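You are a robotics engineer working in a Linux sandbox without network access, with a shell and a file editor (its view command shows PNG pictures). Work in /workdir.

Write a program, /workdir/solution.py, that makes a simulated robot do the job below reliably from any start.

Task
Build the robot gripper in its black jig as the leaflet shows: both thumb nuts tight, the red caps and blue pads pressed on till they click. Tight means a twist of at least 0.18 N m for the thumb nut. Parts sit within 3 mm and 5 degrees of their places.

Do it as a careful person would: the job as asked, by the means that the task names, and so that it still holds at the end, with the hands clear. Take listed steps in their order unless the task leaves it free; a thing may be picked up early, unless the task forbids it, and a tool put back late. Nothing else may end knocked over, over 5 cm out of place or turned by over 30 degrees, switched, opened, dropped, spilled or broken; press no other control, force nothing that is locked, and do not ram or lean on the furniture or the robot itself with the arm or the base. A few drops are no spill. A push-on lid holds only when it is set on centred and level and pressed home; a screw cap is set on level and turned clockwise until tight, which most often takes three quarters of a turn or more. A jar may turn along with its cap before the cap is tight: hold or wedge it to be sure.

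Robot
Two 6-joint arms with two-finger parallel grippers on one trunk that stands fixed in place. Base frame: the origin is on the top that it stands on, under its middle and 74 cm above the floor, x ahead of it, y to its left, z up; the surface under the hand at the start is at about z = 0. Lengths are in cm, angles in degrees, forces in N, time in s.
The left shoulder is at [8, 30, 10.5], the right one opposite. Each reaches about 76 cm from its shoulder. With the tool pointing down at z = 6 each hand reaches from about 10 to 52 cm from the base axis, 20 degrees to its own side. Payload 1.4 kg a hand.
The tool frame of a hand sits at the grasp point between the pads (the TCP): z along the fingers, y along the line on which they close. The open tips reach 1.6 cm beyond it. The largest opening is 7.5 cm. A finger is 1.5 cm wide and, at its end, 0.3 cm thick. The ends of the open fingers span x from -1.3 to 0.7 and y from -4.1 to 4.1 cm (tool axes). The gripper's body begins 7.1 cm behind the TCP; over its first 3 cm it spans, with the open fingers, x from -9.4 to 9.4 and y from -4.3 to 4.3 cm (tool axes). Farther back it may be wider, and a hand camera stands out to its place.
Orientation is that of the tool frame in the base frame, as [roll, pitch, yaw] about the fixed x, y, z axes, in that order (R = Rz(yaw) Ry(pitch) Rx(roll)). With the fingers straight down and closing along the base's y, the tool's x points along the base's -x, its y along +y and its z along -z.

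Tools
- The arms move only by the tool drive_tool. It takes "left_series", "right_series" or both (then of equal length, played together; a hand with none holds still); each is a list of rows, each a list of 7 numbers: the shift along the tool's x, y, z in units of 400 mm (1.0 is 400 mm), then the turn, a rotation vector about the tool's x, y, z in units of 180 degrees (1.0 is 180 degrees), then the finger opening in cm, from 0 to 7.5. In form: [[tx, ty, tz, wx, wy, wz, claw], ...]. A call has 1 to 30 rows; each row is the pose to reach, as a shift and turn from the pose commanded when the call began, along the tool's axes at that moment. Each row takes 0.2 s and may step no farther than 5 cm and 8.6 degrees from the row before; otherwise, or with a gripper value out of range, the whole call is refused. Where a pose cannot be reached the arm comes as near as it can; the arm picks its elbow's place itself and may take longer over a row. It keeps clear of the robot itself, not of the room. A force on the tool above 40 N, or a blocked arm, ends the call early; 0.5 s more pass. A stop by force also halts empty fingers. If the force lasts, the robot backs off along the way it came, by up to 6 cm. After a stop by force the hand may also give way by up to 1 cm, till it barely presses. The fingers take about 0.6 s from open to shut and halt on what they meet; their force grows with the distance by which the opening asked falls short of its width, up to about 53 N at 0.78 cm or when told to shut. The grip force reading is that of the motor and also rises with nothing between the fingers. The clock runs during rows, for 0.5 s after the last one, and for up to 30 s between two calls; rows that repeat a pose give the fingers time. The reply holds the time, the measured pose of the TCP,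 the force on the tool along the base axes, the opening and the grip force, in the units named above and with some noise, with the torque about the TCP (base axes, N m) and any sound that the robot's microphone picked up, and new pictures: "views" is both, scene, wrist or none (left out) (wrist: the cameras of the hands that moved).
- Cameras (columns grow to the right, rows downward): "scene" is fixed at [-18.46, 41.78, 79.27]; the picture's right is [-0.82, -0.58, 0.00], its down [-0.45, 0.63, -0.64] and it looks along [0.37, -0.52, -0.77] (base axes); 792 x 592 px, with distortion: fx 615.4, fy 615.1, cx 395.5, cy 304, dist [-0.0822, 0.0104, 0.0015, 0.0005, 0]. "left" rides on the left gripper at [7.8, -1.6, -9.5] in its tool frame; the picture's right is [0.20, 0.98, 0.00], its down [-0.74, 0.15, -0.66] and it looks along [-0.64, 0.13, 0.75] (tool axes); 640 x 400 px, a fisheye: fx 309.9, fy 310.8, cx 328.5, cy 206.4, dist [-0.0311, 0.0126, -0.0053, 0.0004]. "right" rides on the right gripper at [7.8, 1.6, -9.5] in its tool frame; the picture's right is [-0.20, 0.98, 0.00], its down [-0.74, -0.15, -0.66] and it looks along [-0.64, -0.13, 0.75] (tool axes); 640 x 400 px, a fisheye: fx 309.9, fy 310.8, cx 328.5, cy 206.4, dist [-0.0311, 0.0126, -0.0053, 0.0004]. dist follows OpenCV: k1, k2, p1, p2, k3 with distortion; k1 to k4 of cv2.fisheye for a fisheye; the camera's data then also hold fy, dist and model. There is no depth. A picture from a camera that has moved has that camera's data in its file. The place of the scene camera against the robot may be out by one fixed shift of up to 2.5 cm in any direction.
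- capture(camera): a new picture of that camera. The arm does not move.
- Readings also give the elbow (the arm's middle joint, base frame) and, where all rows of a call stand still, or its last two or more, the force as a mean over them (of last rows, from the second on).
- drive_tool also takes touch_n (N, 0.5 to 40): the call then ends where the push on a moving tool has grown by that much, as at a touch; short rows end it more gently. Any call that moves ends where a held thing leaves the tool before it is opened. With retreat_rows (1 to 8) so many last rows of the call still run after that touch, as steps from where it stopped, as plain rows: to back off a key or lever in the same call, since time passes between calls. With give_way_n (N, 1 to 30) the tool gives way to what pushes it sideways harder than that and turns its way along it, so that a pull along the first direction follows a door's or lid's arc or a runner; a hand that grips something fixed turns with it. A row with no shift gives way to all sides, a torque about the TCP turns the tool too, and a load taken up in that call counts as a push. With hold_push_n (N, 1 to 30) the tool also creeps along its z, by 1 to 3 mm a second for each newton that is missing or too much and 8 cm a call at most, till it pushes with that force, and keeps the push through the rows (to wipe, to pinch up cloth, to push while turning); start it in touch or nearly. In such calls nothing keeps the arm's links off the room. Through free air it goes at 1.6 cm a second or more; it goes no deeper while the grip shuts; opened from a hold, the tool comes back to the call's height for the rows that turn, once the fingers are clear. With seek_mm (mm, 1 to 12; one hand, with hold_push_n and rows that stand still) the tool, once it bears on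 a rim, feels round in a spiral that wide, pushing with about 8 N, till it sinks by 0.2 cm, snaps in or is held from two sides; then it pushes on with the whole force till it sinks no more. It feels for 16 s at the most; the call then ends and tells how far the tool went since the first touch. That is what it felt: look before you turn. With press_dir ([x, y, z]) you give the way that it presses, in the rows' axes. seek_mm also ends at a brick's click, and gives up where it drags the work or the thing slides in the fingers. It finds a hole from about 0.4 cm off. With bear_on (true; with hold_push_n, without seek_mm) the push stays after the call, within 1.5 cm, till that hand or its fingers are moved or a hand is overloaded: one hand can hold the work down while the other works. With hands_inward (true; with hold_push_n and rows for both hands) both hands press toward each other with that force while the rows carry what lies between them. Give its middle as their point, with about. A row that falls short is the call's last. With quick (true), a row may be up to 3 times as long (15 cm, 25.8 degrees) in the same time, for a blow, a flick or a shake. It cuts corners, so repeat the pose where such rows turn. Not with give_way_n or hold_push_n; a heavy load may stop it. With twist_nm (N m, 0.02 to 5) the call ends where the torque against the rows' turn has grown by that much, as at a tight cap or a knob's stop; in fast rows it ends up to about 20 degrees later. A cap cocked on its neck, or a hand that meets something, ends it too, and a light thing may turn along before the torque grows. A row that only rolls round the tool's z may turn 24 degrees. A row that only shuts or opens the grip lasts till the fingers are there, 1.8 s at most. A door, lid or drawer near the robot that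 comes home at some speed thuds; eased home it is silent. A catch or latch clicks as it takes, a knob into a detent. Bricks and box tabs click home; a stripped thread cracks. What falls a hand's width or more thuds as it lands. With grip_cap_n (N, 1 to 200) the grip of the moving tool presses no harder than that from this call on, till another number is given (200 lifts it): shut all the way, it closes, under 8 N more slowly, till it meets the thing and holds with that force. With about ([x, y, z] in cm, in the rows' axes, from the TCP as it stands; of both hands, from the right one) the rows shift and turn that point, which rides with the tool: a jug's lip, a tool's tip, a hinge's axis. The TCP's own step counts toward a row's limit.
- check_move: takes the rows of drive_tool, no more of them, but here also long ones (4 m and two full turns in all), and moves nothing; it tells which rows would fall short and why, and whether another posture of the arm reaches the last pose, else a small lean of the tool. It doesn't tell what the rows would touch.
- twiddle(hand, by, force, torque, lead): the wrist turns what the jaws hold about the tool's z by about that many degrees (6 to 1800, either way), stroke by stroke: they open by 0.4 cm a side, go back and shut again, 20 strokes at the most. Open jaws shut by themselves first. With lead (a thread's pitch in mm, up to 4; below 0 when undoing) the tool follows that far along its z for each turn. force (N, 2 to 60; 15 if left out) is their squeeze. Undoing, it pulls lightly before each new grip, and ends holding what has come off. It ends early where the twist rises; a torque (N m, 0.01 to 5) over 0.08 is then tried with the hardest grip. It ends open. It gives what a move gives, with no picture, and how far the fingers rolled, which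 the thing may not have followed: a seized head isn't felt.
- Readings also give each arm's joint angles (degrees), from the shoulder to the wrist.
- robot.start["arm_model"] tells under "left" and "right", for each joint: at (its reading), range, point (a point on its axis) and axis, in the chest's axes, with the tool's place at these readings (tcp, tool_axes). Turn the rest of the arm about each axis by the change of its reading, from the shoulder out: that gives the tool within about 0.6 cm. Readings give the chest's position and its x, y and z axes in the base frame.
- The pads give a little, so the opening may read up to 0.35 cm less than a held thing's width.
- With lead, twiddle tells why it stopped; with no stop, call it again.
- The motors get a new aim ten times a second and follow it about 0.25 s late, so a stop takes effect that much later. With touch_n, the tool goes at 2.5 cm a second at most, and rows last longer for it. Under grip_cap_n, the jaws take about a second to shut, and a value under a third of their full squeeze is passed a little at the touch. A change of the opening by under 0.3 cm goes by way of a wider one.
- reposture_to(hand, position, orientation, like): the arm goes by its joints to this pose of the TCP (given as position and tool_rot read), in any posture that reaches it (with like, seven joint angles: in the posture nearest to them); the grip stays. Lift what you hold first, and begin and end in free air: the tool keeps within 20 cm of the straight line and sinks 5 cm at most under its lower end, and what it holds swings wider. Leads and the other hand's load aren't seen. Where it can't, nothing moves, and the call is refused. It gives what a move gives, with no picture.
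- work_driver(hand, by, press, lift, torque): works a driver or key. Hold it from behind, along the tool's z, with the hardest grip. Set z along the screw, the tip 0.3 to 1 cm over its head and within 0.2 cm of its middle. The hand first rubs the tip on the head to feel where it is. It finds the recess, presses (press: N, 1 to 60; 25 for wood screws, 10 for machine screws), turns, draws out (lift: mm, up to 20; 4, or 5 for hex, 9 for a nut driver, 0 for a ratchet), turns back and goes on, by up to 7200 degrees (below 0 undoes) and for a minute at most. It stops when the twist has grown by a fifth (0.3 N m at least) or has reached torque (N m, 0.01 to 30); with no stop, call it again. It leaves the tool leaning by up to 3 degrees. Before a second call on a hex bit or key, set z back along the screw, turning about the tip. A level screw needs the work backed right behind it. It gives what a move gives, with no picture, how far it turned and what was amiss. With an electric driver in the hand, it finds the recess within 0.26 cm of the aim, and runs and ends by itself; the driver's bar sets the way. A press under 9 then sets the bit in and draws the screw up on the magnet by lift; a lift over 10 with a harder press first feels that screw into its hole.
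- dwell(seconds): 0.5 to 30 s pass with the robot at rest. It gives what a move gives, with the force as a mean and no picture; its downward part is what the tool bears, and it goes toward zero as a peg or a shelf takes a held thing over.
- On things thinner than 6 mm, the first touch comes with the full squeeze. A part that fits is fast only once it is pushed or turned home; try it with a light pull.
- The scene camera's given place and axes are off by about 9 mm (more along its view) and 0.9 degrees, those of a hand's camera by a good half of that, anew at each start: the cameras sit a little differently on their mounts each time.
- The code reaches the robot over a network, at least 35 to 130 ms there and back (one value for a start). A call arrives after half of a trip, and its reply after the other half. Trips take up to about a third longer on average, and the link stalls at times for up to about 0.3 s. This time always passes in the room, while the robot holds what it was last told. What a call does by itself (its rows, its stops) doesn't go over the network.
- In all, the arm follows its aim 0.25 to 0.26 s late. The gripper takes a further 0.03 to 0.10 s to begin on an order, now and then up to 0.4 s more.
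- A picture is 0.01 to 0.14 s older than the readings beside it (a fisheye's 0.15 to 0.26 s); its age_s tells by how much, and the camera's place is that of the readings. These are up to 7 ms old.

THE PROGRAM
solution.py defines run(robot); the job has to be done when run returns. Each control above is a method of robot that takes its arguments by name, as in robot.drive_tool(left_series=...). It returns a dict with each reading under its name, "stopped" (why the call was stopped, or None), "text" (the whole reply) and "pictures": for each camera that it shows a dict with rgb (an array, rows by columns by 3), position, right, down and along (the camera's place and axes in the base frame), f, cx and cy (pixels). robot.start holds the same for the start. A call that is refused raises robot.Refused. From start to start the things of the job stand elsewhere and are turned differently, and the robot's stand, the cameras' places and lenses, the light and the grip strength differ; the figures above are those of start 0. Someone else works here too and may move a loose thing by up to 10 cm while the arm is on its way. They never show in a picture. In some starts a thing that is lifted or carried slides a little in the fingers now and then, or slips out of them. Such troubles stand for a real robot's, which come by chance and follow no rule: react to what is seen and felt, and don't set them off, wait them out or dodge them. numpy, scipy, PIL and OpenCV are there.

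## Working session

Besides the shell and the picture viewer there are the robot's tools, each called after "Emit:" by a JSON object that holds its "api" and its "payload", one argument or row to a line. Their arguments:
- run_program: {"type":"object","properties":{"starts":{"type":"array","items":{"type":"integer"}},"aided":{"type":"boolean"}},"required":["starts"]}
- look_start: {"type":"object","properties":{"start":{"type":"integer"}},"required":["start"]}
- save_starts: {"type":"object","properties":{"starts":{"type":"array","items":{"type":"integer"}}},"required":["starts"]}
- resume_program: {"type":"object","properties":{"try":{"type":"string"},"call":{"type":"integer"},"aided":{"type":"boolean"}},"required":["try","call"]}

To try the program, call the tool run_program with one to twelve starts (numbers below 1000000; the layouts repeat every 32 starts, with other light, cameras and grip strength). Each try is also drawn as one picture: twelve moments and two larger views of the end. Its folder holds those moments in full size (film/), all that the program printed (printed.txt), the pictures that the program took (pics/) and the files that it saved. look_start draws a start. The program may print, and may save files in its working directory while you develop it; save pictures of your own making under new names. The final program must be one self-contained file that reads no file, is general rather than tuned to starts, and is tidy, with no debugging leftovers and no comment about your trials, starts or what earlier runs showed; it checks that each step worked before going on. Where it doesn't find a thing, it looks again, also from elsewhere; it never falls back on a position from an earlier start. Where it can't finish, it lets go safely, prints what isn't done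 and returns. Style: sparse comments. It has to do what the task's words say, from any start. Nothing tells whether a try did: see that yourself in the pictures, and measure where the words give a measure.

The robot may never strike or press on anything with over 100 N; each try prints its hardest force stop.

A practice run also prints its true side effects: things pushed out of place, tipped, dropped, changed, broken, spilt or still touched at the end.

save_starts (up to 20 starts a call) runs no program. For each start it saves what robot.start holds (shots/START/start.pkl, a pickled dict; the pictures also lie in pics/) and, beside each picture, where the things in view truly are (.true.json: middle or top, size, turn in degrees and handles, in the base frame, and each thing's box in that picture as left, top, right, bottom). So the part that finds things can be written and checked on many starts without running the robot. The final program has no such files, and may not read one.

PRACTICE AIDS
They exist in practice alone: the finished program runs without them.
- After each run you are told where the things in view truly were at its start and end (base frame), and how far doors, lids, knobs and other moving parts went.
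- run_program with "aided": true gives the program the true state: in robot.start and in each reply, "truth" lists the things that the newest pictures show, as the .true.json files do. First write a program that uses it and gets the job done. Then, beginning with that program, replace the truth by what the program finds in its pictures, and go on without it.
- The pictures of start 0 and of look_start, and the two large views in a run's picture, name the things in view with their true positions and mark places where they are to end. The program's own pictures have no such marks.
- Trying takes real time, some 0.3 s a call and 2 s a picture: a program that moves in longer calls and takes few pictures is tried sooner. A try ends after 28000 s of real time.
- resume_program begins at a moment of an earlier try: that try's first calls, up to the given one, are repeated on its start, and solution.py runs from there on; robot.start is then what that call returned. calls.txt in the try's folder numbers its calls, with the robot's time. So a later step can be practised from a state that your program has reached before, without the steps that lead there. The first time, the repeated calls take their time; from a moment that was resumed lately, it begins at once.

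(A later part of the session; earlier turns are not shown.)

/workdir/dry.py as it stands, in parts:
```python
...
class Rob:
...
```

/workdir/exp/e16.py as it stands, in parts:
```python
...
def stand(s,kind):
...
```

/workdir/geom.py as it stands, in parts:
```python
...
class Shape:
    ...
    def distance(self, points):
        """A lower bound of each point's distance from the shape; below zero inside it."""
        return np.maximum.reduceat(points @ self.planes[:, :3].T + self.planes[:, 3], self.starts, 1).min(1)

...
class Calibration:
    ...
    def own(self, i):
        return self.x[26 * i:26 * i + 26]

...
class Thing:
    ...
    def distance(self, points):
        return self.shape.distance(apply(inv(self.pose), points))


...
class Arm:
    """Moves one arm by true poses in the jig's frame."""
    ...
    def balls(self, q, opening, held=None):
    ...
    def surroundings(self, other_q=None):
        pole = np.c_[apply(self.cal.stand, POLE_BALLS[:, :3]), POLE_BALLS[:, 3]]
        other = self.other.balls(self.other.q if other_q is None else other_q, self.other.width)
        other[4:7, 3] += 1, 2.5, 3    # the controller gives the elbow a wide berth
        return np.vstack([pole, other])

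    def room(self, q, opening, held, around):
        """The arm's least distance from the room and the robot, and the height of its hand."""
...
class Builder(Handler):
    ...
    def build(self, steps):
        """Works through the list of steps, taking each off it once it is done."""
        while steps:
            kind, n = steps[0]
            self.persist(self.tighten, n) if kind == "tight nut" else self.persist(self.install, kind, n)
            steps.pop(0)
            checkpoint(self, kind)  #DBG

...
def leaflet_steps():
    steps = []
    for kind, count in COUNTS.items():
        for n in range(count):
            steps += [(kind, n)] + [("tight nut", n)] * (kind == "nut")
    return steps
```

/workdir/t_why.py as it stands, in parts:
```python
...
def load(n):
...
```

```bash
cd /workdir && cat src/j_handle.py
```

```text
# ---------------------------------------------------------------- handling parts

GIVE = 0.09    # how far the arm yields to each newton
PINCH = shift(z=TIP - 0.35)


def nearest_twin(kind, pose, like):
    if GRIPS[kind][0][1] is None:
        return pose @ turn(2, yaw_of(like) - yaw_of(pose))
    return min(twins(kind, pose), key=lambda twin: abs(wrap(yaw_of(twin) - yaw_of(like))))


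def lowest_tip(arm):
    return apply(arm.tool, [(x, y * (arm.width / 2 + 0.2), TIP) for x in (-0.6, 0.6) for y in (-1, 1)])[:, 2].min()


class Handler(Scout):
    """Fetches parts, by way of a free spot on the table where no single grasp will do."""

    def stock(self, kind):
        return [t for t in self.bench.loose if t.kind == kind]

    def any_way_up(self, part):
        return [t for t in self.bench.loose if PART[t.kind] == part]

    def seatings(self, kind, seat):
        """The arms and grasps with which a part can be left at this seat, the easiest first."""
        fallen = [t for t in self.any_way_up(kind) if t.perched]
        for least in (1.2, 0.5, 0.1):
            found = [(2 * put[0] + grasp.cost, arm, grasp) for grasp, arm in product(grasps(kind), self.arms)
                     if grasp.fits() and (put := to_leave(arm, grasp, seat, fallen, least))]
            if found:
                return sorted(found, key=lambda way: way[0])
        raise Trouble("the place of the %s is out of reach" % kind)

    def onward(self, kind, seatings):
        """The arms and grasps for a part's next step: to its seat, or nearer upright if it has tumbled."""
        return [(grasp.cost, arm, grasp) for grasp in grasps(kind) for arm in self.arms] if kind in TUMBLES else seatings

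    def direct_ways(self, things, seatings, gone=None):
        """Ways to carry one of these things straight to its seat: cost, arm, grasp and thing."""
        ways = []
        for cost, arm, grasp in seatings:
            if ways and min(ways)[0] < cost + 1.5:
                break
            for thing in things:
                take = to_take(arm, grasp, thing.pose, [thing, gone])
                if take:
                    extra = arm.resting / 2 + 9 * (thing.quality < 0.5)
                    ways.append((cost + take[0] + extra, len(ways), arm, grasp, thing))
        return sorted(ways)

    def rough_ways(self, things):
        """Ways to get hold of one of these things at all."""
        ways = []
        for least in (0.7, 0.1):
            for grasp in grasps(things[0].kind, True):
                if len(ways) > 12 and min(ways)[0] < grasp.cost + 2.5 or len(ways) > 80:
                    break
                for arm, thing in product(self.arms, things):
                    take = to_take(arm, grasp, thing.pose, [thing], least)
                    if take:
                        ways.append((take[0] + grasp.cost, len(ways), arm, grasp, thing))
            if ways:
                break
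        return sorted(ways)

    def sight(self, view, thing):
        """Finds a thing anew under the hovering hand, and trims the arm to the table there."""
        if thing.racked:
            return self.sight_pin(view, thing)
        if thing.kind not in TUMBLES:
            self.bench.last_seen = thing.points.mean(0)
        view.find_parts()
        tumbler = thing.shape.small and PART[thing.kind] in self.bench.upset
        seen = view.identify(thing) if tumbler else self.find_again(view, thing)
        self.bench.loose[:] = [t for t in self.bench.loose if t is not thing]
        if seen is None or PART[seen.kind] != "pin" and (seen.fit.support < 0.6 or seen.quality < 0.42):
            raise Trouble("the %s is not where it was" % thing.kind)
        print(" seen %.2f %.2f" % (seen.quality, seen.fit.support), end="")  #DBG
        view.note(seen, surely=True)
        if seen.kind != thing.kind:
            raise Trouble("the %s turns out to be a %s" % (thing.kind, seen.kind))
        if seen.perched: print(" perched", to_vec(seen.pose), end="")  #DBG
        view.arm.trim = np.eye(4) if seen.perched else seen.pose @ inv(view.camera @ seen.fit.pose)
        return seen

    def find_again(self, view, thing):
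        spot = thing.points.mean(0)
        parts = ("left finger", "right finger") if "finger" in thing.kind else (PART[thing.kind],)
        kinds = sorted({thing.kind}.union(*map(self.bench.kinds_of, parts)))
        seen = likeliest([view.search(kind, spot) for kind in kinds] + [view.fit_loose(thing.kind, thing.pose)])
        around = [self.bench.jig] + [t for t in self.bench.near(spot, 8) if norm(t.centre - thing.centre) > 1.5]
        if thing.perched or not thing.shape.small and gap_to(around, thing.shape, thing.pose) < 1.5:
            level = seen and not seen.raised
            lifts = [0] if level else (0, 0.6, -0.6) if thing.perched else (0, 0.7, 1.4)
            free = likeliest(view.fit_loose(thing.kind, shift(z=z) @ thing.pose, True) for z in lifts)
            seen = free if free and (not seen or free.quality > seen.quality + (0.08 if level else -0.05)) else seen
        return seen

    def sight_pin(self, view, pin):
        self.bench.loose[:] = [t for t in self.bench.loose if not t.racked]
        if not self.stock("rack"):
            raise Trouble("the rack is not where it was")
        rack = self.sight(view, max(self.stock("rack"), key=lambda t: t.quality))
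        pins = [t for t in self.bench.loose if t.racked]
        pin = min(pins, key=lambda t: norm(t.pose[:3, 3] - pin.pose[:3, 3]), default=pin)
        camera = view.arm.trim @ view.camera
        fit = Fit(view.picture, pin.shape, inv(camera) @ pin.pose, sure(0.08, 0.08, 0.03, 1, 1, 0.1),
                  view.blockers()[:1] + [(rack.shape, rack.fit.pose, -0.02)], (5, 3))
        print(" pin %.2f" % fit.support, end="")  #DBG
        if fit.support > 0.45:
            pin.pose = flat(*apply(camera @ fit.pose, (0, 0, 2.4))[:2], 0, pin.pose[2, 3])
        return pin

    def look_for(self, part, count):
        """Searches round the place where a part was last seen, then everywhere, until so many are known."""
        spot, wanted = self.bench.last_seen, [part] * count
        cells = np.vstack([self.table_cells(), [(x, y, 5.5) for x, y in product(range(-9, 10, 3), repeat=2)]])
        for reach in (13, 24, 200):
            near = cells[norm((cells - spot)[:, :2], axis=1) < reach]
            weights = np.ones(len(near))
            for arm in sorted(self.arms, key=lambda a: norm(a.foot - spot) + 15 * a.resting):
                if self.missing(wanted):
                    self.park(arm.other)
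                    for view in self.survey(arm, near, weights, wanted):
                        if self.missing(wanted):
                            view.find_fallen(part, near)
            found = sorted(self.any_way_up(part), key=lambda t: -t.quality)
            if len(found) >= count:
                self.bench.loose[:] = [t for t in self.bench.loose if t not in found[count:] or t.kind == part]
                return
        self.bench.upset.add(part)
        self.bench.emptied.clear()
        for rack in self.stock("rack") * (part == "pin"):
            self.bench.fill_rack(rack)
        raise Lost("no %s is to be found" % part)

    def touch_down(self, arm):
        """Feels for the table with the fingertips and trims the arm's height to it."""
        if arm.move(shift(z=0.45 - lowest_tip(arm)) @ arm.tool) and lowest_tip(arm) > 1:
            raise Trouble("the hand cannot get down to the table")
        arm.press(3)
        print(" touch %.2f" % lowest_tip(arm), end="")  #DBG
        if abs(lowest_tip(arm)) > 0.55:
            raise Trouble("a fingertip landed on something")
        arm.trim = shift(z=-lowest_tip(arm)) @ arm.trim
        arm.rise(3 * GIVE + 0.1)

    def pick(self, arm, grasp, thing):
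        kind, upright = thing.kind, thing.kind == "pin"
        print("\n%s %s p%d r%d s%d w%.1f" % (kind, arm.name, grasp.pitch, grasp.roll, grasp.skew, grasp.width), thing.centre[:2].round(), end="")  #DBG
        self.park(arm.other)
        aimed = twin_of(to_take(arm, grasp, thing.pose, [thing], 1.2) or to_take(arm, grasp, thing.pose, [thing], 0.05))
        self.bench.failed.append(aimed @ grasp.tool)
        arm.travel(backed(aimed @ grasp.tool, HOVER, upright), grasp.wide, look=True)
        thing = self.sight(View(arm), thing)
        pose = nearest_twin(kind, thing.pose, aimed)
        tool, hover = pose @ grasp.tool, arm.tool
        self.bench.failed.pop()
        if norm(to_vec(inv(aimed) @ pose) / (1, 1, 1, 8, 8, 20 if kind in TUMBLES else 8)) > 1.2:
            raise Trouble("the %s lies otherwise than was thought" % kind)
        room = strain(arm, tool, grasp.wide, [thing], 2, upright, 0.05, 0.02)
        self.bench.failed.append(tool)
        if not room:
            raise Trouble("there is no room for the hand")
        try:
            arm.settle(backed(tool, 1.9, upright), 0.12)
            self.take_hold(arm, grasp, thing, tool)
            self.bench.failed.pop()
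        finally:
            if not arm.held:
                arm.grip(grasp.wide)
            arm.rise(2.0 if upright or thing.perched else 0.7)
            arm.move(hover)

    def take_hold(self, arm, grasp, thing, tool):
        low = grasp.tips < 1 and not thing.perched
        if low:
            arm.move(backed(tool, 0.45 - grasp.tips, False))
            self.touch_down(arm)
        arm.settle(tool, 0.1, 4)
        if grasp.roll:
            narrow = max(grasp.width + 0.4, (grasp.wide + grasp.width) / 2 - 0.3)
            arm.move(shift(z=(narrow - grasp.wide) / 2 * abs(tool[2, 1])) @ tool, opening=narrow)
            if low:
                arm.press(2)
                arm.rise(GIVE)
        slip = to_vec(inv(tool) @ arm.tool) * (1, 0, not grasp.roll, 0, 1, 0)
        if grasp.roll or grasp.skew:
            arm.grip(0, grip_cap_n=8)
        arm.grip(0, grip_cap_n=200)
        print(" width %.2f" % arm.width, end="")  #DBG
        if thing.racked:
            self.bench.emptied.append(thing.pose[:3, 3])
            self.bench.loose[:] = [t for t in self.bench.loose if t is not thing]
        if not -0.4 < arm.width - grasp.width < (1.0 if grasp.skew or grasp.roll else 0.2):
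            raise Trouble("the jaws missed the %s" % thing.kind)
        self.bench.loose[:] = [t for t in self.bench.loose if t is not thing]
        arm.held = Thing(thing.kind, inv(grasp.square @ from_vec(slip)))
        arm.held.width = grasp.width

    def feel_held(self, view, margin=0.06):
        """Finds how the held part lies between the jaws; returns the angle by which it has swung there."""
        arm, held = view.arm, view.arm.held
        back, jaws, slack = inv(arm.mount), view.blockers()[:1], carried(PINCH, held.pose)

        def fit(slide, swing, *sigmas):
            start = back @ PINCH @ shift(z=slide) @ turn(1, swing) @ inv(PINCH) @ held.pose
            prior = np.linalg.inv(slack @ np.diag(np.square(sigmas)) @ slack.T)
            return Fit(view.picture, held.shape, start, prior, jaws, (8, 5, 3, 2), back @ held.pose)

        firm = fit(0, 0, 0.12, 0.04, 0.1, 0.6, 1.0, 0.6)
        slid = max((fit(z, a, 0.2, 0.05, 0.4, 0.8, 12, 0.8) for z in (0, 0.4) for a in (0, -10, 10, -22, 22)),
                   key=lambda f: f.support * f.seen)
        best = slid if slid.support > firm.support + margin and slid.seen > 0.8 * firm.seen else firm
        moved = to_vec(inv(PINCH) @ arm.mount @ best.pose @ inv(held.pose) @ PINCH)
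        print(" held %.2f %.2f" % (firm.support, slid.support), moved[[0, 2, 4]], end="")  #DBG
        held.pose = arm.mount @ best.pose
        return moved[4]

    def free_spot(self, arm, grasp, thing, origin, seatings):
        """A pose on the table where this grasp can leave a thing, if possible one from which it gets on."""
        cells, others = self.table_cells(), [t for t in self.bench.loose if t is not thing] + [self.bench.jig]
        others.append(Thing("feet", self.cal.stand, shape=FEET))
        shape, onward = SHAPES[grasp.result], self.onward(grasp.result, seatings)
        free = np.min([t.distance(cells) for t in others] + [self.bench.distance(cells) - 3], 0)
        spots = cells[(free > min(shape.radius, 4) + 1) & (cells[:, 1] > -25)]
        awkward = np.maximum(abs(cdist(spots[:, :2], [a.foot[:2] for a in self.arms]) - 30) - 8, 0)
        awkward = awkward[:, arm.index] + awkward[:, [a.index for _, a, _ in onward[:9]]].min(1)
        order = np.argsort(awkward + 0.3 * norm(spots - origin, axis=1) + self.rng.uniform(0, 6, len(spots)))
        options = []
        for spot in spots[np.r_[np.repeat(order[:40], 4), order[40:160]]]:
            pose = flat(*spot[:2], self.rng.uniform(0, 360)) @ shift(*-shape.centre[:2])
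            near = [t for t in others if norm(t.centre - spot) < t.shape.radius + shape.radius + 3]
            put = gap_to(near, shape, pose) > 1.6 and to_leave(arm, grasp, pose, but=[thing])
            if put:
                ways = self.direct_ways([Thing(grasp.result, pose, 1.0)], onward, thing)
                options.append((put[0] + (ways[0][0] if ways else 99), put[1]))
                if sum(cost < 99 for cost, _ in options) > 5:
                    break
        if not options:
            raise Trouble("no free spot for the %s" % thing.kind)
        return easiest(options)

    def put_down(self, arm, grasp, pose):
        held = arm.held
        print("\n  put down", grasp.result, pose[:2, 3].round(), end="")  #DBG
        arm.travel(shift(z=HOVER) @ pose @ grasp.leave, look=True)
        view = View(arm)
        view.find_parts()
        if gap_to(self.bench.loose, SHAPES[grasp.result], pose) < 0.7:
            raise Trouble("the spot for the %s is taken" % held.kind)
        self.feel_held(view, 0.16 if held.kind in TUMBLES else 0.06)
        tool = pose @ grasp.tilt @ inv(held.pose)
        if any(arm.solve(shift(z=z) @ tool, 1) is None for z in (0, HOVER)):
            tool = pose @ grasp.leave
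        arm.move(shift(z=1.5) @ tool)
        arm.move(shift(z=0.6) @ tool)
        arm.press(3, 8)
        arm.rise(2 * GIVE)
        print(" left", to_vec(inv(pose @ grasp.tilt) @ arm.tool @ held.pose), end="")  #DBG
        self.bench.loose.append(Thing(grasp.result, on_table(arm.tool @ held.pose @ inv(grasp.tilt)), 0.55))
        self.bench.last_seen = pose[:3, 3]
        self.let_go(arm, max(grasp.free, arm.width + 1))

    def set_aside(self, arm, grasp, seatings):
        """Empties the hand: at a free spot if one can be reached, else gently where it is."""
        for _ in range(4):
            with suppress(Trouble):
                if arm.held:
                    self.put_down(arm, grasp, self.free_spot(arm, grasp, arm.held, arm.tool[:3, 3], seatings)[1])
        if arm.held:
            self.bench.last_seen = arm.tool[:3, 3] * (1, 1, 0)
            arm.press(3, 30)
            self.let_go(arm, grasp.free)

    def let_go(self, arm, opening):
        arm.held = None
        arm.grip(opening)
        arm.rise(HOVER)

    def relay(self, things, seatings):
        """Moves one of these things to a spot from which it can be carried straight to its seat."""
        plans = []
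        for cost, _, arm, grasp, thing in self.rough_ways(things)[:8]:
            with suppress(Trouble):
                onward, pose = self.free_spot(arm, grasp, thing, thing.centre, seatings)
                plans.append((cost + onward / 2, arm, grasp, thing, pose))
                if onward < 99:
                    break
        if not plans:
            self.bench.loose[:] = [t for t in self.bench.loose if t not in things]
            raise Trouble("the %s cannot be reached" % things[0].kind)
        _, arm, grasp, thing, pose = easiest(plans)
        try:
            self.pick(arm, grasp, thing)
            self.put_down(arm, grasp, pose)
        finally:
            self.set_aside(arm, grasp, seatings)

    def way_to(self, kind, seatings):
        """The arm, grasp and thing for the next step with a part of this kind; a fallen one goes first."""
        for _ in range(3):
            things = [t for t in self.stock(kind) if t.perched or kind == "pin" and not t.racked] or self.stock(kind)
            if self.bench.dropped or not things:
                raise Trouble("the %s has to be looked for" % kind)
            ways = self.direct_ways(things, self.onward(kind, seatings))
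            if ways:
                return ways[0][2:]
            self.relay(things, seatings)
        raise Trouble("the %s cannot be brought to its place" % kind)

    def gather(self, part, count, seatings):
        """Finds a part that has fallen or is not known, and stands it up if it has tumbled."""
        dropped, self.bench.dropped = self.bench.dropped, False
        if dropped or not self.any_way_up(part):
            self.look_for(part, count if dropped else 1)
        for kind in TUMBLES:
            if PART[kind] == part and self.stock(kind):
                arm, grasp, thing = self.way_to(kind, seatings)
                try:
                    self.pick(arm, grasp, thing)
                finally:
                    self.set_aside(arm, grasp, seatings)
```

```bash
cd /workdir && cat src/k_build.py src/z_run.py src/0_head.txt
```

```text
# ---------------------------------------------------------------- the job

# How far above its seat a part first meets what it goes onto.
ENTRY = {"palm": 0.6, "left finger": 0.85, "right finger": 0.85, "pin": 1.0, "link": 2.3, "cover": 1.65,
         "nut": 0.4, "pad": 1.3, "cap": 0.9}
COUNTS = {"palm": 1, "left finger": 1, "right finger": 1, "pin": 4, "link": 4, "cover": 1, "nut": 2, "pad": 2, "cap": 4}
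# Pushes tried in turn: force, wiggle, and how high a part may then stand and yet be home.
PUSHES = (4, 0, 0.11), (3, 0.5, 0.13), (12, 0, 0.18), (4, 0.8, 0.22)
START_PUSHES = (4, 0, 0.45), (3, 0.5, 0.45), (9, 0, 0.45), (4, 0.8, 0.45)
SNAP_PUSHES = (12, 0, -9), (6, 0.5, -9), (16, 0, -9), (6, 0.8, -9), (22, 0, 0.1)
ASTRAY = 0.27    # a hand that is pushed this far aside has missed the seat
THREAD = 0.48    # how far a nut goes down as it is turned
LEAD = 0.1
TIGHT = 0.40     # the twist aimed at; the readings are a tenth or so out


class NutHand:
    """Turns a nut about its stud in strokes, over the span of yaws that the arm has there."""

    WIDE = 3.3

    def __init__(self, arm, nut):
        self.arm, self.nut, self.sunk = arm, nut, 0.0
        out = nut.pose[:2, 3] - arm.foot[:2]
        yaws = deg(np.arctan2(out[1], out[0])) + np.arange(-125, 126, 5)
        runs, count = ndimage.label([bool(strain(arm, self.at(a), self.WIDE, arm.bench.built, 1.5)) for a in yaws])
        span = yaws[runs == 1 + np.argmax(np.bincount(runs)[1:])] if count else [0]
        self.first, self.last = min(span[-1], span[0] + 205), span[0]

    def at(self, yaw, above=0.0):
        x, y, z = self.nut.pose[:3, 3]
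        return flat(x, y, yaw, max(z - self.sunk, JIG[2, 3] + 3.25) + above) @ grasps("nut")[0].square

    def sweep(self, end, above=0.0, **how):
        start = self.last - 40 + (yaw_of(self.arm.tool @ DOWN) - self.last + 40) % 360
        way = [self.arm.solve(self.at(a, above), 0.3) for a in np.linspace(start, end, int(abs(end - start) / 4) + 2)[1:]]
        if any(q is None for q in way):
            raise Trouble("the nut is out of reach")
        return self.arm.play(way, **how)

    def nip_up(self):
        """Turns on in small steps; returns the twist that was last held."""
        arm, twists = self.arm, [0.0, 0.0]
        way = [arm.solve(self.at(a), -9) for a in np.arange(self.first, max(self.last, self.first - 120), -5)]
        for step in np.diff(way, axis=0):
            arm.play([arm.q + step])
            twists.append(arm.reply[arm.name + "_torque"][2])
            if min(twists[-2:]) >= TIGHT:
                break
        print(" nip", np.array(twists[2:]), arm.heard, end="")  #DBG
        return min(twists[-2:])

    def screw_down(self):
        arm, snug, twist, turned = self.arm, False, 0.0, 0.0
        self.sweep(self.first, 1.4)
        while twist < TIGHT and turned < 9 * 360:
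            arm.settle(self.at(self.first), 0.1, 3)
            arm.grip(0, grip_cap_n=200 if snug else 28)
            if abs(arm.width - 2.45) > 0.3:
                raise Trouble("the jaws missed the nut")
            turned += self.first - self.last
            self.sunk = LEAD * turned / 400
            if snug:
                twist = self.nip_up()
                snug = twist > TIGHT / 2
            else:
                snug = bool(self.sweep(self.last, twist_nm=0.15)) or arm.reply[arm.name + "_torque"][2] > 0.16
            print(" %d" % turned, end="")  #DBG
            arm.grip(self.WIDE)
            if twist < TIGHT:
                self.sweep(self.first)
        return twist


class Builder(Handler):
    def part(self, kind, n=0):
        return [t for t in self.bench.built if t.kind == kind][n]

    def post(self, n):
        return self.part(("right finger", "left finger")[n % 2]).pose @ shift(*both(POSTS)[n])

    def seat(self, kind, n):
        """Where the nth part of a kind is set, given how the earlier ones lie."""
        if kind == "palm":
            return JIG @ shift(0, PALM_Y)
        if "finger" in kind:
            return JIG @ shift(*both([KNUCKLE])[kind == "left finger"])
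        palm = self.part("palm").pose
        if kind == "pin":
            return palm @ shift(*both(HOLES)[n], 0.35)
        if kind == "link":
            a, b = self.part("pin", n).pose[:2, 3], self.post(n)[:2, 3]
            return flat(*(a + b) / 2, deg(np.arctan2(*(b - a)[::-1])) - 90, palm[2, 3] + 1.4)
        if kind == "cover":
            return palm @ shift(z=2.42)
        if kind == "nut":
            return palm @ shift(*both([STUD])[n], 3.25 + THREAD)
        return self.post(n) @ (shift(0, BLADE_Y, 0.6) if kind == "pad" else shift(z=2.4))

    def sight_jig(self, view, on_it=()):
        fit = view.learn_jig(on_it)
        view.arm.trim = JIG @ inv(view.camera @ fit.pose) if fit else np.eye(4)
        print(" jig %.2f" % fit.support if fit else " NOJIG", end="")  #DBG

    def push_home(self, arm, tool):
        """Presses the held part onto its seat, wiggling it if it catches; returns whether it went home."""
        kind, arm.heard, aside = arm.held.kind, "", (0, 0)
        for pushes in (START_PUSHES, SNAP_PUSHES) if kind in ("pad", "cap") else (PUSHES,):
            for force, wiggle, leeway in pushes:
                rows = 30 if wiggle else int(6 + 3 * np.clip(arm.tool[2, 3] - tool[2, 3], 0, 3))
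                stop = arm.press(force, rows, wiggle, aside)
                print(" %d/%.1f" % (force, wiggle), arm.tool[:3, 3] - tool[:3, 3], arm.heard, end="")  #DBG
                *aside, sunk = tool[:3, 3] - arm.tool[:3, 3]
                clicked = pushes is not PUSHES and "snap" in arm.heard
                astray = norm(aside) > ASTRAY * (1 + (pushes is SNAP_PUSHES))
                home = clicked or not astray and -sunk < leeway * min(1 + ENTRY[kind] / 3, 1.5)
                if home or stop or astray:
                    break
            if clicked or not home:
                break
        arm.rise(GIVE * (force - 1) * (not stop))
        return home

    def insert(self, arm, grasp, seat):
        """Brings the held part into its seat; returns the tool's pose there."""
        held, entry = arm.held, ENTRY[arm.held.kind]
        hover = entry + 1.1 + held.shape.radius / 5
        aimed = twin_of(to_leave(arm, grasp, seat, (), 0.05))
        arm.travel(shift(z=hover) @ aimed @ inv(held.pose), look=True)
        for attempt in range(4):
            view = View(arm)
            swung = self.feel_held(view, 0.16 if held.kind == "pin" and not attempt else 0.06)
            self.sight_jig(view)
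            tool = aimed @ inv(held.pose)
            if not strain(arm, tool, grasp.free, (), hover, True, 0.02):
                raise Trouble("the %s lies askew in the hand" % held.kind)
            if abs(swung) < 5 or attempt > 1:
                arm.creep(shift(z=entry) @ tool)
                if self.push_home(arm, tool):
                    return tool
                arm.rise(hover - (arm.tool[2, 3] - tool[2, 3]))
            arm.move(shift(z=hover) @ tool, look=True)
        self.bench.failed.append(tool)
        raise Trouble("the %s does not go into its place" % held.kind)

    def inspect(self, view, thing):
        """Notes just how a part lies in or over its seat; returns whether it is home."""
        self.sight_jig(view, [thing])
        camera, blockers = view.arm.trim @ view.camera, view.blockers(self.bench.built, 0.05)
        seen, long = inv(camera) @ thing.pose, thing.shape.radius > 3
        home = Fit(view.picture, thing.shape, seen, sure(0.12, 0.12, 0.03, 0.4, 0.4, 1.6), blockers, (6, 3, 2))
        prior = sure(0.3, 0.3, 0.4, 5, 5, 4) if long else sure(0.08, 0.08, 0.4, 2, 2, 2)
        off = max((Fit(view.picture, thing.shape, seen @ shift(z=z * ENTRY[thing.kind]), prior, blockers, (8, 5, 3, 2))
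                   for z in (0.2, 0.5, 1)), key=lambda fit: fit.support)
        good = home.support > max(0.45, off.support - 0.1)
        print(" check %.2f %.2f %.0f" % (home.support, off.support, home.seen), to_vec(inv(seen) @ home.pose)[[0, 1, 5]], "" if good else to_vec(inv(seen) @ off.pose), end="")  #DBG
        pose = camera @ (home if good else off).pose
        thing.pose = flat(*pose[:2, 3], yaw_of(pose), thing.pose[2, 3]) if good else pose
        thing.quality = max(home.support, off.support)
        return good

    def take_back(self, arm, held, tool):
        """Grips a part again that has not gone home, and lifts it off."""
        arm.settle(shift(z=2) @ tool, 0.12)
        arm.settle(tool, 0.1, 4)
        arm.grip(0)
        if abs(arm.width - held.width) > 0.35:
            self.let_go(arm, held.width + 0.9)
            raise Trouble("the jaws missed the %s" % held.kind)
        arm.held = held
        arm.rise(ENTRY[held.kind] + 1.5)

    def deliver(self, arm, grasp, seat):
        """Inserts the held part. One that slips out over its seat may have dropped onto it, and counts for now."""
        held = arm.held
        try:
            return self.insert(arm, grasp, seat)
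        except Trouble:
            if arm.held or norm((arm.tool @ held.pose - seat)[:2, 3]) > 4:
                raise
            return twin_of(to_leave(arm, grasp, seat, (), 0.05)) @ inv(held.pose)

    def install(self, kind, n):
        seat = self.seat(kind, n)
        self.gather(kind, COUNTS[kind] - n, self.seatings(kind, seat))
        seatings = self.seatings(kind, seat)
        arm, grasp, thing = self.way_to(kind, seatings)
        try:
            self.pick(arm, grasp, thing)
            for attempt in range(3):
                held, thing = arm.held, Thing(kind, seat)
                tool, arm.held = self.deliver(arm, grasp, seat), None
                arm.grip(grasp.free)
                arm.move(shift(z=HOVER) @ tool, look=True)
                home = self.inspect(View(arm), thing) or "snap" in arm.heard
                if self.bench.dropped and thing.quality < 0.6:
                    raise Trouble("the %s fell beside its place" % kind)
                if (home or attempt == 2) and not self.bench.dropped:
                    thing.pose = thing.pose if abs(thing.pose[2, 3] - seat[2, 3]) < 1e-6 else seat
                    return self.bench.built.append(thing)
                pinch = apply(inv(seat) @ tool, PINCH[:3, 3])
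                self.take_back(arm, held, shift(*apply(thing.pose, pinch) - apply(seat, pinch)) @ tool)
                self.bench.dropped = False
            raise Trouble("the %s keeps slipping" % kind)
        except Trouble:
            self.set_aside(arm, grasp, seatings)
            raise

    def tighten(self, n):
        nut = self.part("nut", n)
        hand = max((NutHand(arm, nut) for arm in self.arms), key=lambda h: min(h.first - h.last, 150) - 40 * h.arm.resting)
        arm = hand.arm
        print("\ntighten", arm.name, hand.first - hand.last, end="")  #DBG
        if hand.first - hand.last < 30:
            raise Trouble("the nut cannot be turned")
        self.park(arm.other)
        arm.travel(hand.at(hand.first - 30, 1.4), hand.WIDE, look=True)
        self.sight_jig(View(arm))
        try:
            twist = hand.screw_down()
        finally:
            arm.grip(hand.WIDE, grip_cap_n=200)
            arm.rise(2.5, look=True)
        view = View(arm)
        self.sight_jig(view)
        seated = shift(z=self.part("palm").pose[2, 3] + 3.25 - nut.pose[2, 3]) @ nut.pose
        seen = inv(arm.trim @ view.camera) @ seated
        prior = sure(0.05, 0.05, 0.4, 0.5, 0.5, 0.1)
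        fits = [Fit(view.picture, nut.shape, seen @ shift(z=z), prior, view.blockers(), (5, 3)) for z in (0, THREAD)]
        height = (inv(seen) @ max(fits, key=lambda f: f.support).pose)[2, 3]
        print(" twist %.2f height %.2f %.2f %.2f" % (twist, height, fits[0].support, fits[1].support), end="")  #DBG
        nut.pose = shift(z=np.clip(height, 0, THREAD)) @ seated
        if twist < TIGHT or height > 0.6 * THREAD:
            raise Trouble("the nut is not down and tight")

    def persist(self, step, *what):
        self.bench.failed.clear()
        patience = 14
        while True:
            try:
                return step(*what)
            except Trouble as trouble:
                print(" TROUBLE", trouble, end="")  #DBG
                patience -= 4 if isinstance(trouble, Lost) else 1
                if patience <= 0:
                    raise

    def build(self, steps):
        """Works through the list of steps, taking each off it once it is done."""
        while steps:
            kind, n = steps[0]
            self.persist(self.tighten, n) if kind == "tight nut" else self.persist(self.install, kind, n)
            steps.pop(0)
            checkpoint(self, kind)  #DBG

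    def stand_back(self):
        for arm in self.arms:
            with suppress(Trouble):
                self.park(arm)


def leaflet_steps():
    steps = []
    for kind, count in COUNTS.items():
        for n in range(count):
            steps += [(kind, n)] + [("tight nut", n)] * (kind == "nut")
    return steps


def run(robot):
    cv2.setNumThreads(1)
    builder, steps = Builder(robot), leaflet_steps()
    try:
        builder.get_ready(["rack"] + [kind for kind, _ in steps if kind in LOOKS])
        builder.build(steps)
    except Trouble as trouble:
        print("Stopped: %s. Not done: %s." % (trouble, ", ".join("%s %d" % (kind, n + 1) for kind, n in steps)))
    builder.stand_back()
"""Builds the gripper kit in its jig, in the leaflet's order.

Parts are found by fitting their outlines to the hand cameras' pictures. The arms are calibrated on
the jig, and every pick and every insertion is aimed anew from a close look.
"""
```

```bash
cd /workdir && cat src/[a-y]_*.py > geom.py && cat t_why.py | head -30; cat v/dry10.txt | cut -c1-220 | head -60; grep -n "class Chain" -A75 src/a_geom.py
```

```text
from rp import *
def load(n):
    if n>=100 or not glob.glob("runs/009_start%d/redet.pkl"%n):
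        d=[d for d in sorted(glob.glob("runs/0*_start%d"%n)) if glob.glob(d+"/ck_*")][-1]
        s=ck(os.path.basename(d)); s.bench.emptied=[]; s.bench.failed=[]; s.bench.last_seen=np.zeros(3); s.bench.built=[]
        for a in sorted(s.arms,key=lambda a:-norm(a.foot[:2])): s.choose_rest(a); a.q=a.rest; a.reading=a.chain.fk(a.q)
        return s
    s=ck('009_start%d'%n); s.bench.emptied=[]; s.bench.failed=[]; s.bench.last_seen=np.zeros(3)
    s.bench.loose[:]=[Thing(*t) for t in pickle.load(open('runs/009_start%d/redet.pkl'%n,'rb')) if t[0]!='pin']
    s.bench.fill_rack(next(t for t in s.bench.loose if t.kind=='rack')); return s
def why(arm,tool,opening,but):
    q, above = arm.solve(tool, -99), arm.solve(backed(tool,HOVER,False), -99)
    sl=min(arm.chain.slack(q),arm.chain.slack(above))
    if sl<2.5: return sl-2.5,'ik%.0f'%sl
    around=arm.surroundings(arm.other.rest); r={}
    for j in (q,above):
        balls=arm.balls(j,opening); own,hand,moving=balls[:7],balls[13:],balls[2:]
        for k,v in (('bounds',(arm.bench.BOUNDS.distance(moving[:,:3])-moving[:,3])),('leaf',(arm.bench.leaflet.shape.distance(apply(inv(arm.bench.leaflet.pose),moving[:,:3]))-moving[:,3])),('around',(cdist(moving[:,:3],around[:,:3])-moving[:,3:]-around[:,3]).min(1)),('self',(cdist(hand[:,:3],own[:,:3])-hand[:,3:]-own[:,3]).min(1)),('table',.8+(balls[12:25,2]-balls[12:25,3]))):
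            r[k]=min(r.get(k,(9,0)),(v.min(),v.argmin()))
    r['gap']=.52+gap_to(arm.bench.near(tool[:3,3],14,but)+[arm.bench.jig],jaw_shape(round(opening,1)),tool),0
    k=min(r,key=r.get); return 100+r[k][0],'%s%.1f/%d'%(k,*r[k])
if __name__=='__main__':
  for n in map(int,sys.argv[1:]):
    s=load(n); print(n,'leaflet',s.bench.leaflet.pose[:2,3],yaw_of(s.bench.leaflet.pose).round(),'feet',[a.foot[:2] for a in s.arms],'pole',s.cal.stand[:2,3])
    for th in s.bench.loose:
        if th.kind=='rack' or any(to_take(a,g,th.pose,[th]) for g in grasps(th.kind) for a in s.arms): continue
        out=[]
        for g in grasps(th.kind,True):
            for a in s.arms:
                b=to_take(a,g,th.pose,[th],0.6)

palm left p0 r0 s0 w5.0 [-21. -24.] touch 0.00 width 4.97 creep [-0.01  0.01  0.1 ]
left finger left p0 r0 s0 w0.8 [-23.  -4.] width 0.80
  put down left finger [-16. -18.] left [ 0.03  0.01  0.76 -0.01 -0.01  0.04]
left finger left p0 r0 s0 w1.6 [-14. -15.] touch 0.00 width 1.60 creep [-0.02  0.01  0.1 ]
right finger left p0 r0 s0 w1.6 [-30.  12.] touch 0.00 width 1.60 creep [-0.03  0.    0.1 ]
pin left p0 r0 s0 w0.8 [16.  1.] width 0.80 creep [-0.01  0.    0.1 ]
pin left p0 r0 s0 w0.8 [19. -1.] width 0.80 creep [-0.02  0.02  0.1 ]
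pin left p0 r0 s0 w0.8 [23. -2.] width 0.80 creep [-0.02  0.02  0.1 ]
pin left p0 r0 s0 w0.8 [26. -3.] width 0.80 creep [0.   0.03 0.1 ]
link left p0 r0 s0 w1.6 [  9. -16.] touch 0.00 width 1.56 creep [-0.   0.   0.1]
link left p-8 r0 s0 w1.6 [ 19. -23.] touch 0.00 width 1.56 creep [-0.   0.   0.1]
link left p22 r0 s0 w1.6 [39. -5.] touch -0.05 width 1.56 creep [-0.01 -0.01  0.1 ]
link left p8 r10 s0 w1.6 [39. 15.] touch -0.05 width 1.56
  put down link [ 13. -15.] left [-0.01 -0.01  0.75 -0.01  0.02 -0.  ]
link left p-8 r0 s0 w1.6 [ 13. -15.] touch 0.00 width 1.56 creep [0.01 0.04 0.1 ]
cover left p22 r0 s18 w5.0 [-47.   4.] TROUBLE no clear way for the left arm
cover left p-8 r0 s18 w5.0 [-47.   4.] TROUBLE no clear way for the left arm
cover left p22 r0 s18 w5.0 [-47.   4.] TROUBLE no clear way for the left arm
cover left p0 r0 s18 w5.0 [-47.   4.] touch 0.00 width 4.97
  put down cover [-38.  12.] left [-0.   -0.02  0.76 -0.    0.   -0.01]
cover left p0 r0 s0 w5.0 [-38.  12.] touch 0.00 width 4.97 creep [-0.01  0.01  0.1 ]
nut left p0 r0 s0 w2.5 [  1. -20.] touch 0.00 width 2.52 creep [-0.01  0.    0.1 ]
   [stop twist] 205 nip [0.4 0.4]  410
nut right p0 r0 s0 w2.5 [-31.  -5.] width 2.52
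  put down nut [-26.  -9.] left [ 0.03  0.    0.75 -0.    0.01 -0.06]
nut left p0 r0 s0 w2.5 [-26.  -9.] touch 0.00 width 2.52 creep [-0.    0.01  0.1 ]
   [stop twist] 205 nip [0.4 0.4]  410
pad left p0 r0 s0 w1.5 [19.  7.] touch 0.00 width 1.50 creep [-0.02 -0.    0.1 ]
pad left p8 r0 s0 w3.0 [ 25. -10.] touch 0.00 width 3.00
  put down pad [19. -9.] left [ 0.02 -0.    0.76  0.01 -0.02 -0.01]
pad left p-15 r0 s0 w1.5 [19. -9.] touch 0.00 width 1.50 creep [-0.    0.01  0.1 ]
cap left p0 r0 s0 w1.5 [26.  9.] touch 0.00 width 1.47 creep [-0.02  0.03  0.1 ]
cap left p0 r0 s0 w1.5 [31. 16.] touch 0.00 width 1.47 creep [-0.04  0.01  0.1 ]
cap left p0 r0 s0 w1.5 [-13.  -6.] touch 0.00 width 1.47 creep [-0.04 -0.01  0.1 ]
cap left p8 r0 s0 w1.5 [ 5. 12.] touch 0.00 width 1.47 creep [-0.02  0.03  0.1 ]
86:class Chain:
87-    """One arm's links. Joints: azimuth, shoulder, elbow, wrist pitch, wrist lean, roll."""
88-
89-    def __init__(self, side):
90-        self.base = np.array([6.0, 30.0 * side, 10.5])
91-        swing = sorted((148.0 * side, -173.0 * side))
92-        self.low = np.array([swing[0], -88, 2, -88, -88, -118.0])
93-        self.high = np.array([swing[1], 118, 175, 88, 88, 118.0])
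94-
95-    def frames(self, q):
96-        f1 = shift(*self.base) @ turn(2, q[0])
97-        f2 = f1 @ shift(2) @ turn(1, q[1])
98-        f3 = f2 @ shift(z=UPPER) @ turn(1, q[2] - 90)
99-        f4 = f3 @ shift(FORE[0], 0, FORE[1]) @ turn(1, q[3] - 90)
100-        f5 = f4 @ shift(z=-WRIST) @ turn(0, q[4])
101-        f6 = f5 @ turn(2, q[5])
102-        return np.array([f1, f2, f3, f4, f5, f6, f6 @ DOWN @ shift(*HAND)])
103-
104-    def fk(self, q):
105-        return self.frames(q)[-1]
106-
107-    def ik(self, T):
108-        p = T[:3, 3] - T[:3, :3] @ HAND - self.base
109-        azimuth = deg(np.arctan2(p[1], p[0]))
110-        R = turn(2, -azimuth) @ T @ DOWN
111-        pitch = np.arctan2(R[0, 2], R[2, 2])
112-        lean, roll = -np.arcsin(np.clip(R[1, 2], -1, 1)), np.arctan2(R[1, 0], R[1, 1])
113-        r, z = np.hypot(p[0], p[1]) - 2 + WRIST * np.sin(pitch), p[2] + WRIST * np.cos(pitch)
114-        fore, d = np.hypot(*FORE), np.hypot(r, z)
115-        if not 5 < d < UPPER + fore:
116-            return None
117-        shoulder = np.arctan2(r, z) - np.arccos((UPPER ** 2 + d * d - fore ** 2) / (2 * UPPER * d))
118-        elbow = np.pi - np.arccos((UPPER ** 2 + fore ** 2 - d * d) / (2 * UPPER * fore)) + np.arctan2(FORE[1], FORE[0])
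119-        return np.r_[azimuth, deg([shoulder, elbow, pitch + np.pi - shoulder - elbow, lean, roll])]
120-
121-    def slack(self, q):
122-        """Degrees left to the nearest joint limit or to a stretched elbow."""
123-        return -90.0 if q is None else min((q - self.low).min(), (self.high - q).min(), q[2] - 26)
```

```bash
cd /workdir && cat > t_route.py <<'E'
from dry import *
orig=Arm.route
def route(a,start,end,opening):
    try: return orig(a,start,end,opening)
    except Trouble:
        around=a.surroundings()
        print('start',start.round(),a.room(start,opening,a.held,around),'end',end.round(),a.room(end,opening,a.held,around),file=sys.stderr)
        pickle.dump((start,end,opening),open('v/route.pkl','wb'))
        for t in np.linspace(0,1,21):
            q=start+t*(end-start); balls=a.balls(q,opening,a.held); own,hand,moving=balls[:7],balls[13:],balls[2:]
            D=cdist(moving[:,:3],around[:,:3])-moving[:,3:]-around[:,3]
            print(q.round(),'bench %.1f'%(a.bench.distance(moving[:,:3])-moving[:,3]).min(),'around %.1f'%D.min(),np.unravel_index(D.argmin(),D.shape),'self %.1f'%(cdist(hand[:,:3],own[:,:3])-hand[:,3:]-own[:,3]).min(),'out %.1f'%((hand[0,:2]-own[0,:2])@(own[1,:2]-own[0,:2])/1.5),'h %.1f'%(hand[:,2]-hand[:,3]).min(),file=sys.stderr)
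        raise SystemExit
Arm.route=route
s=load(10); s.__class__=Dry; s.tried=Counter(); s.robot=Rob(s); s.relays=0; s.spans=[]
for a in s.arms: a.robot=s.robot; a.heard=''; print(a.name,a.foot,a.rest)
print(s.cal.stand[:3,3])
with contextlib.redirect_stdout(io.StringIO()): s.build(leaflet_steps())
E
time python t_route.py
```

```text
left [-14.08   9.35  10.39] [-165.  -20.  100.   80.    0.    0.]
right [-55.79 -34.4    9.91] [ -8. -20. 100.  80.   0.   0.]
[-39.11  -8.53   0.  ]start [-15.  -7. 122.  75.   1. -11.] (np.float64(2.181774089103385), np.float64(7.202407586909183)) end [-125.    4.  107.   54.  -17.  -48.] (np.float64(0.1457547608985017), np.float64(7.207237850831865))
[-15.  -7. 122.  75.   1. -11.] bench 11.8 around 24.0 (np.int64(0), np.int64(1)) self 2.2 out 20.8 h 7.2
[-21.  -6. 121.  74.   0. -13.] bench 11.8 around 23.5 (np.int64(35), np.int64(1)) self 2.7 out 21.3 h 7.1
[-26.  -6. 121.  73.  -1. -14.] bench 11.8 around 22.0 (np.int64(35), np.int64(1)) self 3.1 out 21.7 h 7.0
[-32.  -5. 120.  72.  -2. -16.] bench 11.8 around 20.5 (np.int64(35), np.int64(1)) self 3.6 out 22.2 h 6.9
[-37.  -5. 119.  71.  -3. -18.] bench 11.8 around 18.7 (np.int64(34), np.int64(1)) self 4.1 out 22.7 h 6.8
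[-43.  -4. 118.  70.  -4. -20.] bench 11.8 around 16.7 (np.int64(33), np.int64(1)) self 4.6 out 23.2 h 6.7
[-48.  -3. 118.  69.  -4. -22.] bench 11.8 around 14.5 (np.int64(33), np.int64(1)) self 5.2 out 23.7 h 6.6
[-54.  -3. 117.  68.  -5. -24.] bench 11.8 around 12.1 (np.int64(32), np.int64(1)) self 5.8 out 24.2 h 6.6
[-59.  -2. 116.  67.  -6. -25.] bench 11.8 around 9.8 (np.int64(32), np.int64(1)) self 6.5 out 24.8 h 6.5
[-65.  -2. 115.  66.  -7. -27.] bench 11.8 around 7.5 (np.int64(32), np.int64(1)) self 7.1 out 25.4 h 6.5
[-70.  -1. 115.  65.  -8. -29.] bench 11.8 around 5.4 (np.int64(32), np.int64(2)) self 7.9 out 26.0 h 6.5
[-75.  -1. 114.  64.  -9. -31.] bench 11.8 around 2.7 (np.int64(32), np.int64(3)) self 8.6 out 26.6 h 6.5
[-81.  -0. 113.  63. -10. -33.] bench 11.8 around -0.3 (np.int64(32), np.int64(3)) self 9.3 out 27.2 h 6.5
[-86.   0. 112.  62. -11. -35.] bench 11.8 around -2.9 (np.int64(32), np.int64(3)) self 10.1 out 27.8 h 6.5
[-92.   1. 112.  61. -12. -37.] bench 11.8 around -2.8 (np.int64(15), np.int64(4)) self 10.9 out 28.5 h 6.6
[-97.   2. 111.  60. -13. -38.] bench 11.8 around -3.2 (np.int64(17), np.int64(4)) self 11.8 out 29.1 h 6.7
[-103.    2.  110.   59.  -14.  -40.] bench 11.8 around -4.3 (np.int64(12), np.int64(4)) self 12.6 out 29.8 h 6.7
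[-108.    3.  110.   57.  -15.  -42.] bench 8.8 around -5.2 (np.int64(10), np.int64(6)) self 13.5 out 30.4 h 6.8
[-114.    3.  109.   56.  -16.  -44.] bench 6.7 around -4.5 (np.int64(10), np.int64(6)) self 14.4 out 31.1 h 7.0
[-119.    4.  108.   55.  -17.  -46.] bench 5.1 around -1.9 (np.int64(10), np.int64(7)) self 15.3 out 31.7 h 7.1
[-125.    4.  107.   54.  -17.  -48.] bench 3.4 around 0.1 (np.int64(9), np.int64(8)) self 16.2 out 32.4 h 7.2

real	0m10.523s
user	0m10.434s
sys	0m0.072s
```

```bash
cd /workdir && cp -r src src_bak7 && (python dry.py $(seq 0 2 31) > v/dry_old_a.txt 2>&1 & python dry.py $(seq 1 2 31) > v/dry_old_b.txt 2>&1; wait) ; sort -n v/dry_old_?.txt | cut -c1-200
```

```text
                       ^^^^^^^^^
                ~~~~~~~~~~~^^^^^^^^^^^^^^^^^^^^^^^^^^^^
              ~~~~~~~~^^^^^^^^^^
    for view in self.survey(arm, near, weights, wanted):
    i = np.flatnonzero(self.lens.shows(self.lens.project(seen), 8) & (ranges < 44) & (eye[2] > 0.4 * ranges))
    sights = [arm.sees(q, cells) for _, q in options]
    ~~~~~~~~~~~~~^^^^^^^^^^^^^^^^^^^^^^^^^^^^^^^
  File "/workdir/geom.py", line 1467, in survey
  File "/workdir/geom.py", line 1772, in look_for
  File "/workdir/geom.py", line 865, in sees
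0 left [] relays 2 spans [[45, 205], [205, 205]] calls 436 rows 1813 cpu 25 []
AttributeError: 'Arm' object has no attribute 'lens'
ped else 1)
1 left [] relays 0 spans [[0, 205], [0, 205]] calls 388 rows 1493 cpu 16 []
2 left [] relays 2 spans [[0, 205], [0, 205]] calls 434 rows 1946 cpu 17 []
3 left [] relays 0 spans [[205, 205], [205, 55]] calls 396 rows 1714 cpu 25 []
4 left [] relays 3 spans [[205, 205], [205, 205]] calls 445 rows 1821 cpu 29 []
5 left [] relays 2 spans [[0, 205], [0, 205]] calls 431 rows 1793 cpu 21 []
6 left [] relays 2 spans [[15, 205], [110, 205]] calls 422 rows 1912 cpu 25 []
7 left [('pad', 1)] relays 3 spans [[0, 205], [0, 205]] calls 348 rows 1382 cpu 13 []
8 left [] relays 2 spans [[0, 205], [0, 205]] calls 418 rows 1769 cpu 22 []
9 left [] relays 1 spans [[35, 205], [205, 205]] calls 411 rows 1761 cpu 24 []
10 left [] relays 5 spans [[205, 0], [205, 0]] calls 472 rows 1971 cpu 44 [' no clear way for the left arm', ' no clear way for the left arm', ' no clear way for the left arm']
11 left [] relays 1 spans [[20, 205], [205, 205]] calls 407 rows 1737 cpu 24 []
12 left [] relays 2 spans [[80, 205], [205, 205]] calls 426 rows 1857 cpu 33 []
13 left [] relays 3 spans [[0, 205], [30, 205]] calls 446 rows 1882 cpu 29 []
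14 left [] relays 3 spans [[205, 205], [205, 40]] calls 440 rows 1822 cpu 24 []
15 left [] relays 1 spans [[205, 205], [205, 70]] calls 412 rows 1850 cpu 27 []
16 left [] relays 0 spans [[205, 205], [205, 55]] calls 394 rows 1710 cpu 28 []
17 left [] relays 1 spans [[0, 205], [0, 205]] calls 405 rows 1655 cpu 19 []
18 left [] relays 4 spans [[0, 205], [0, 205]] calls 460 rows 1813 cpu 23 []
19 left [] relays 3 spans [[0, 205], [0, 205]] calls 440 rows 1804 cpu 19 []
20 left [] relays 4 spans [[0, 205], [25, 205]] calls 448 rows 1835 cpu 25 []
21 left [] relays 1 spans [[55, 205], [205, 205]] calls 409 rows 1822 cpu 24 []
22 left [] relays 2 spans [[0, 205], [30, 205]] calls 426 rows 1797 cpu 25 []
23 left [] relays 0 spans [[205, 205], [205, 45]] calls 396 rows 1769 cpu 28 []
24 left [] relays 6 spans [[205, 205], [205, 70]] calls 505 rows 2150 cpu 26 []
25 left [] relays 2 spans [[45, 205], [205, 205]] calls 424 rows 1751 cpu 24 []
26 left [] relays 4 spans [[0, 205], [40, 205]] calls 461 rows 2044 cpu 24 []
27 left [] relays 1 spans [[205, 205], [205, 95]] calls 413 rows 1809 cpu 24 []
28 left [] relays 0 spans [[205, 205], [205, 205]] calls 393 rows 1623 cpu 26 []
29 left [] relays 4 spans [[205, 205], [205, 54]] calls 463 rows 1972 cpu 25 []
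30 left [] relays 1 spans [[0, 205], [15, 205]] calls 407 rows 1701 cpu 20 []
31 left [] relays 3 spans [[205, 205], [205, 35]] calls 454 rows 1975 cpu 24 []
```

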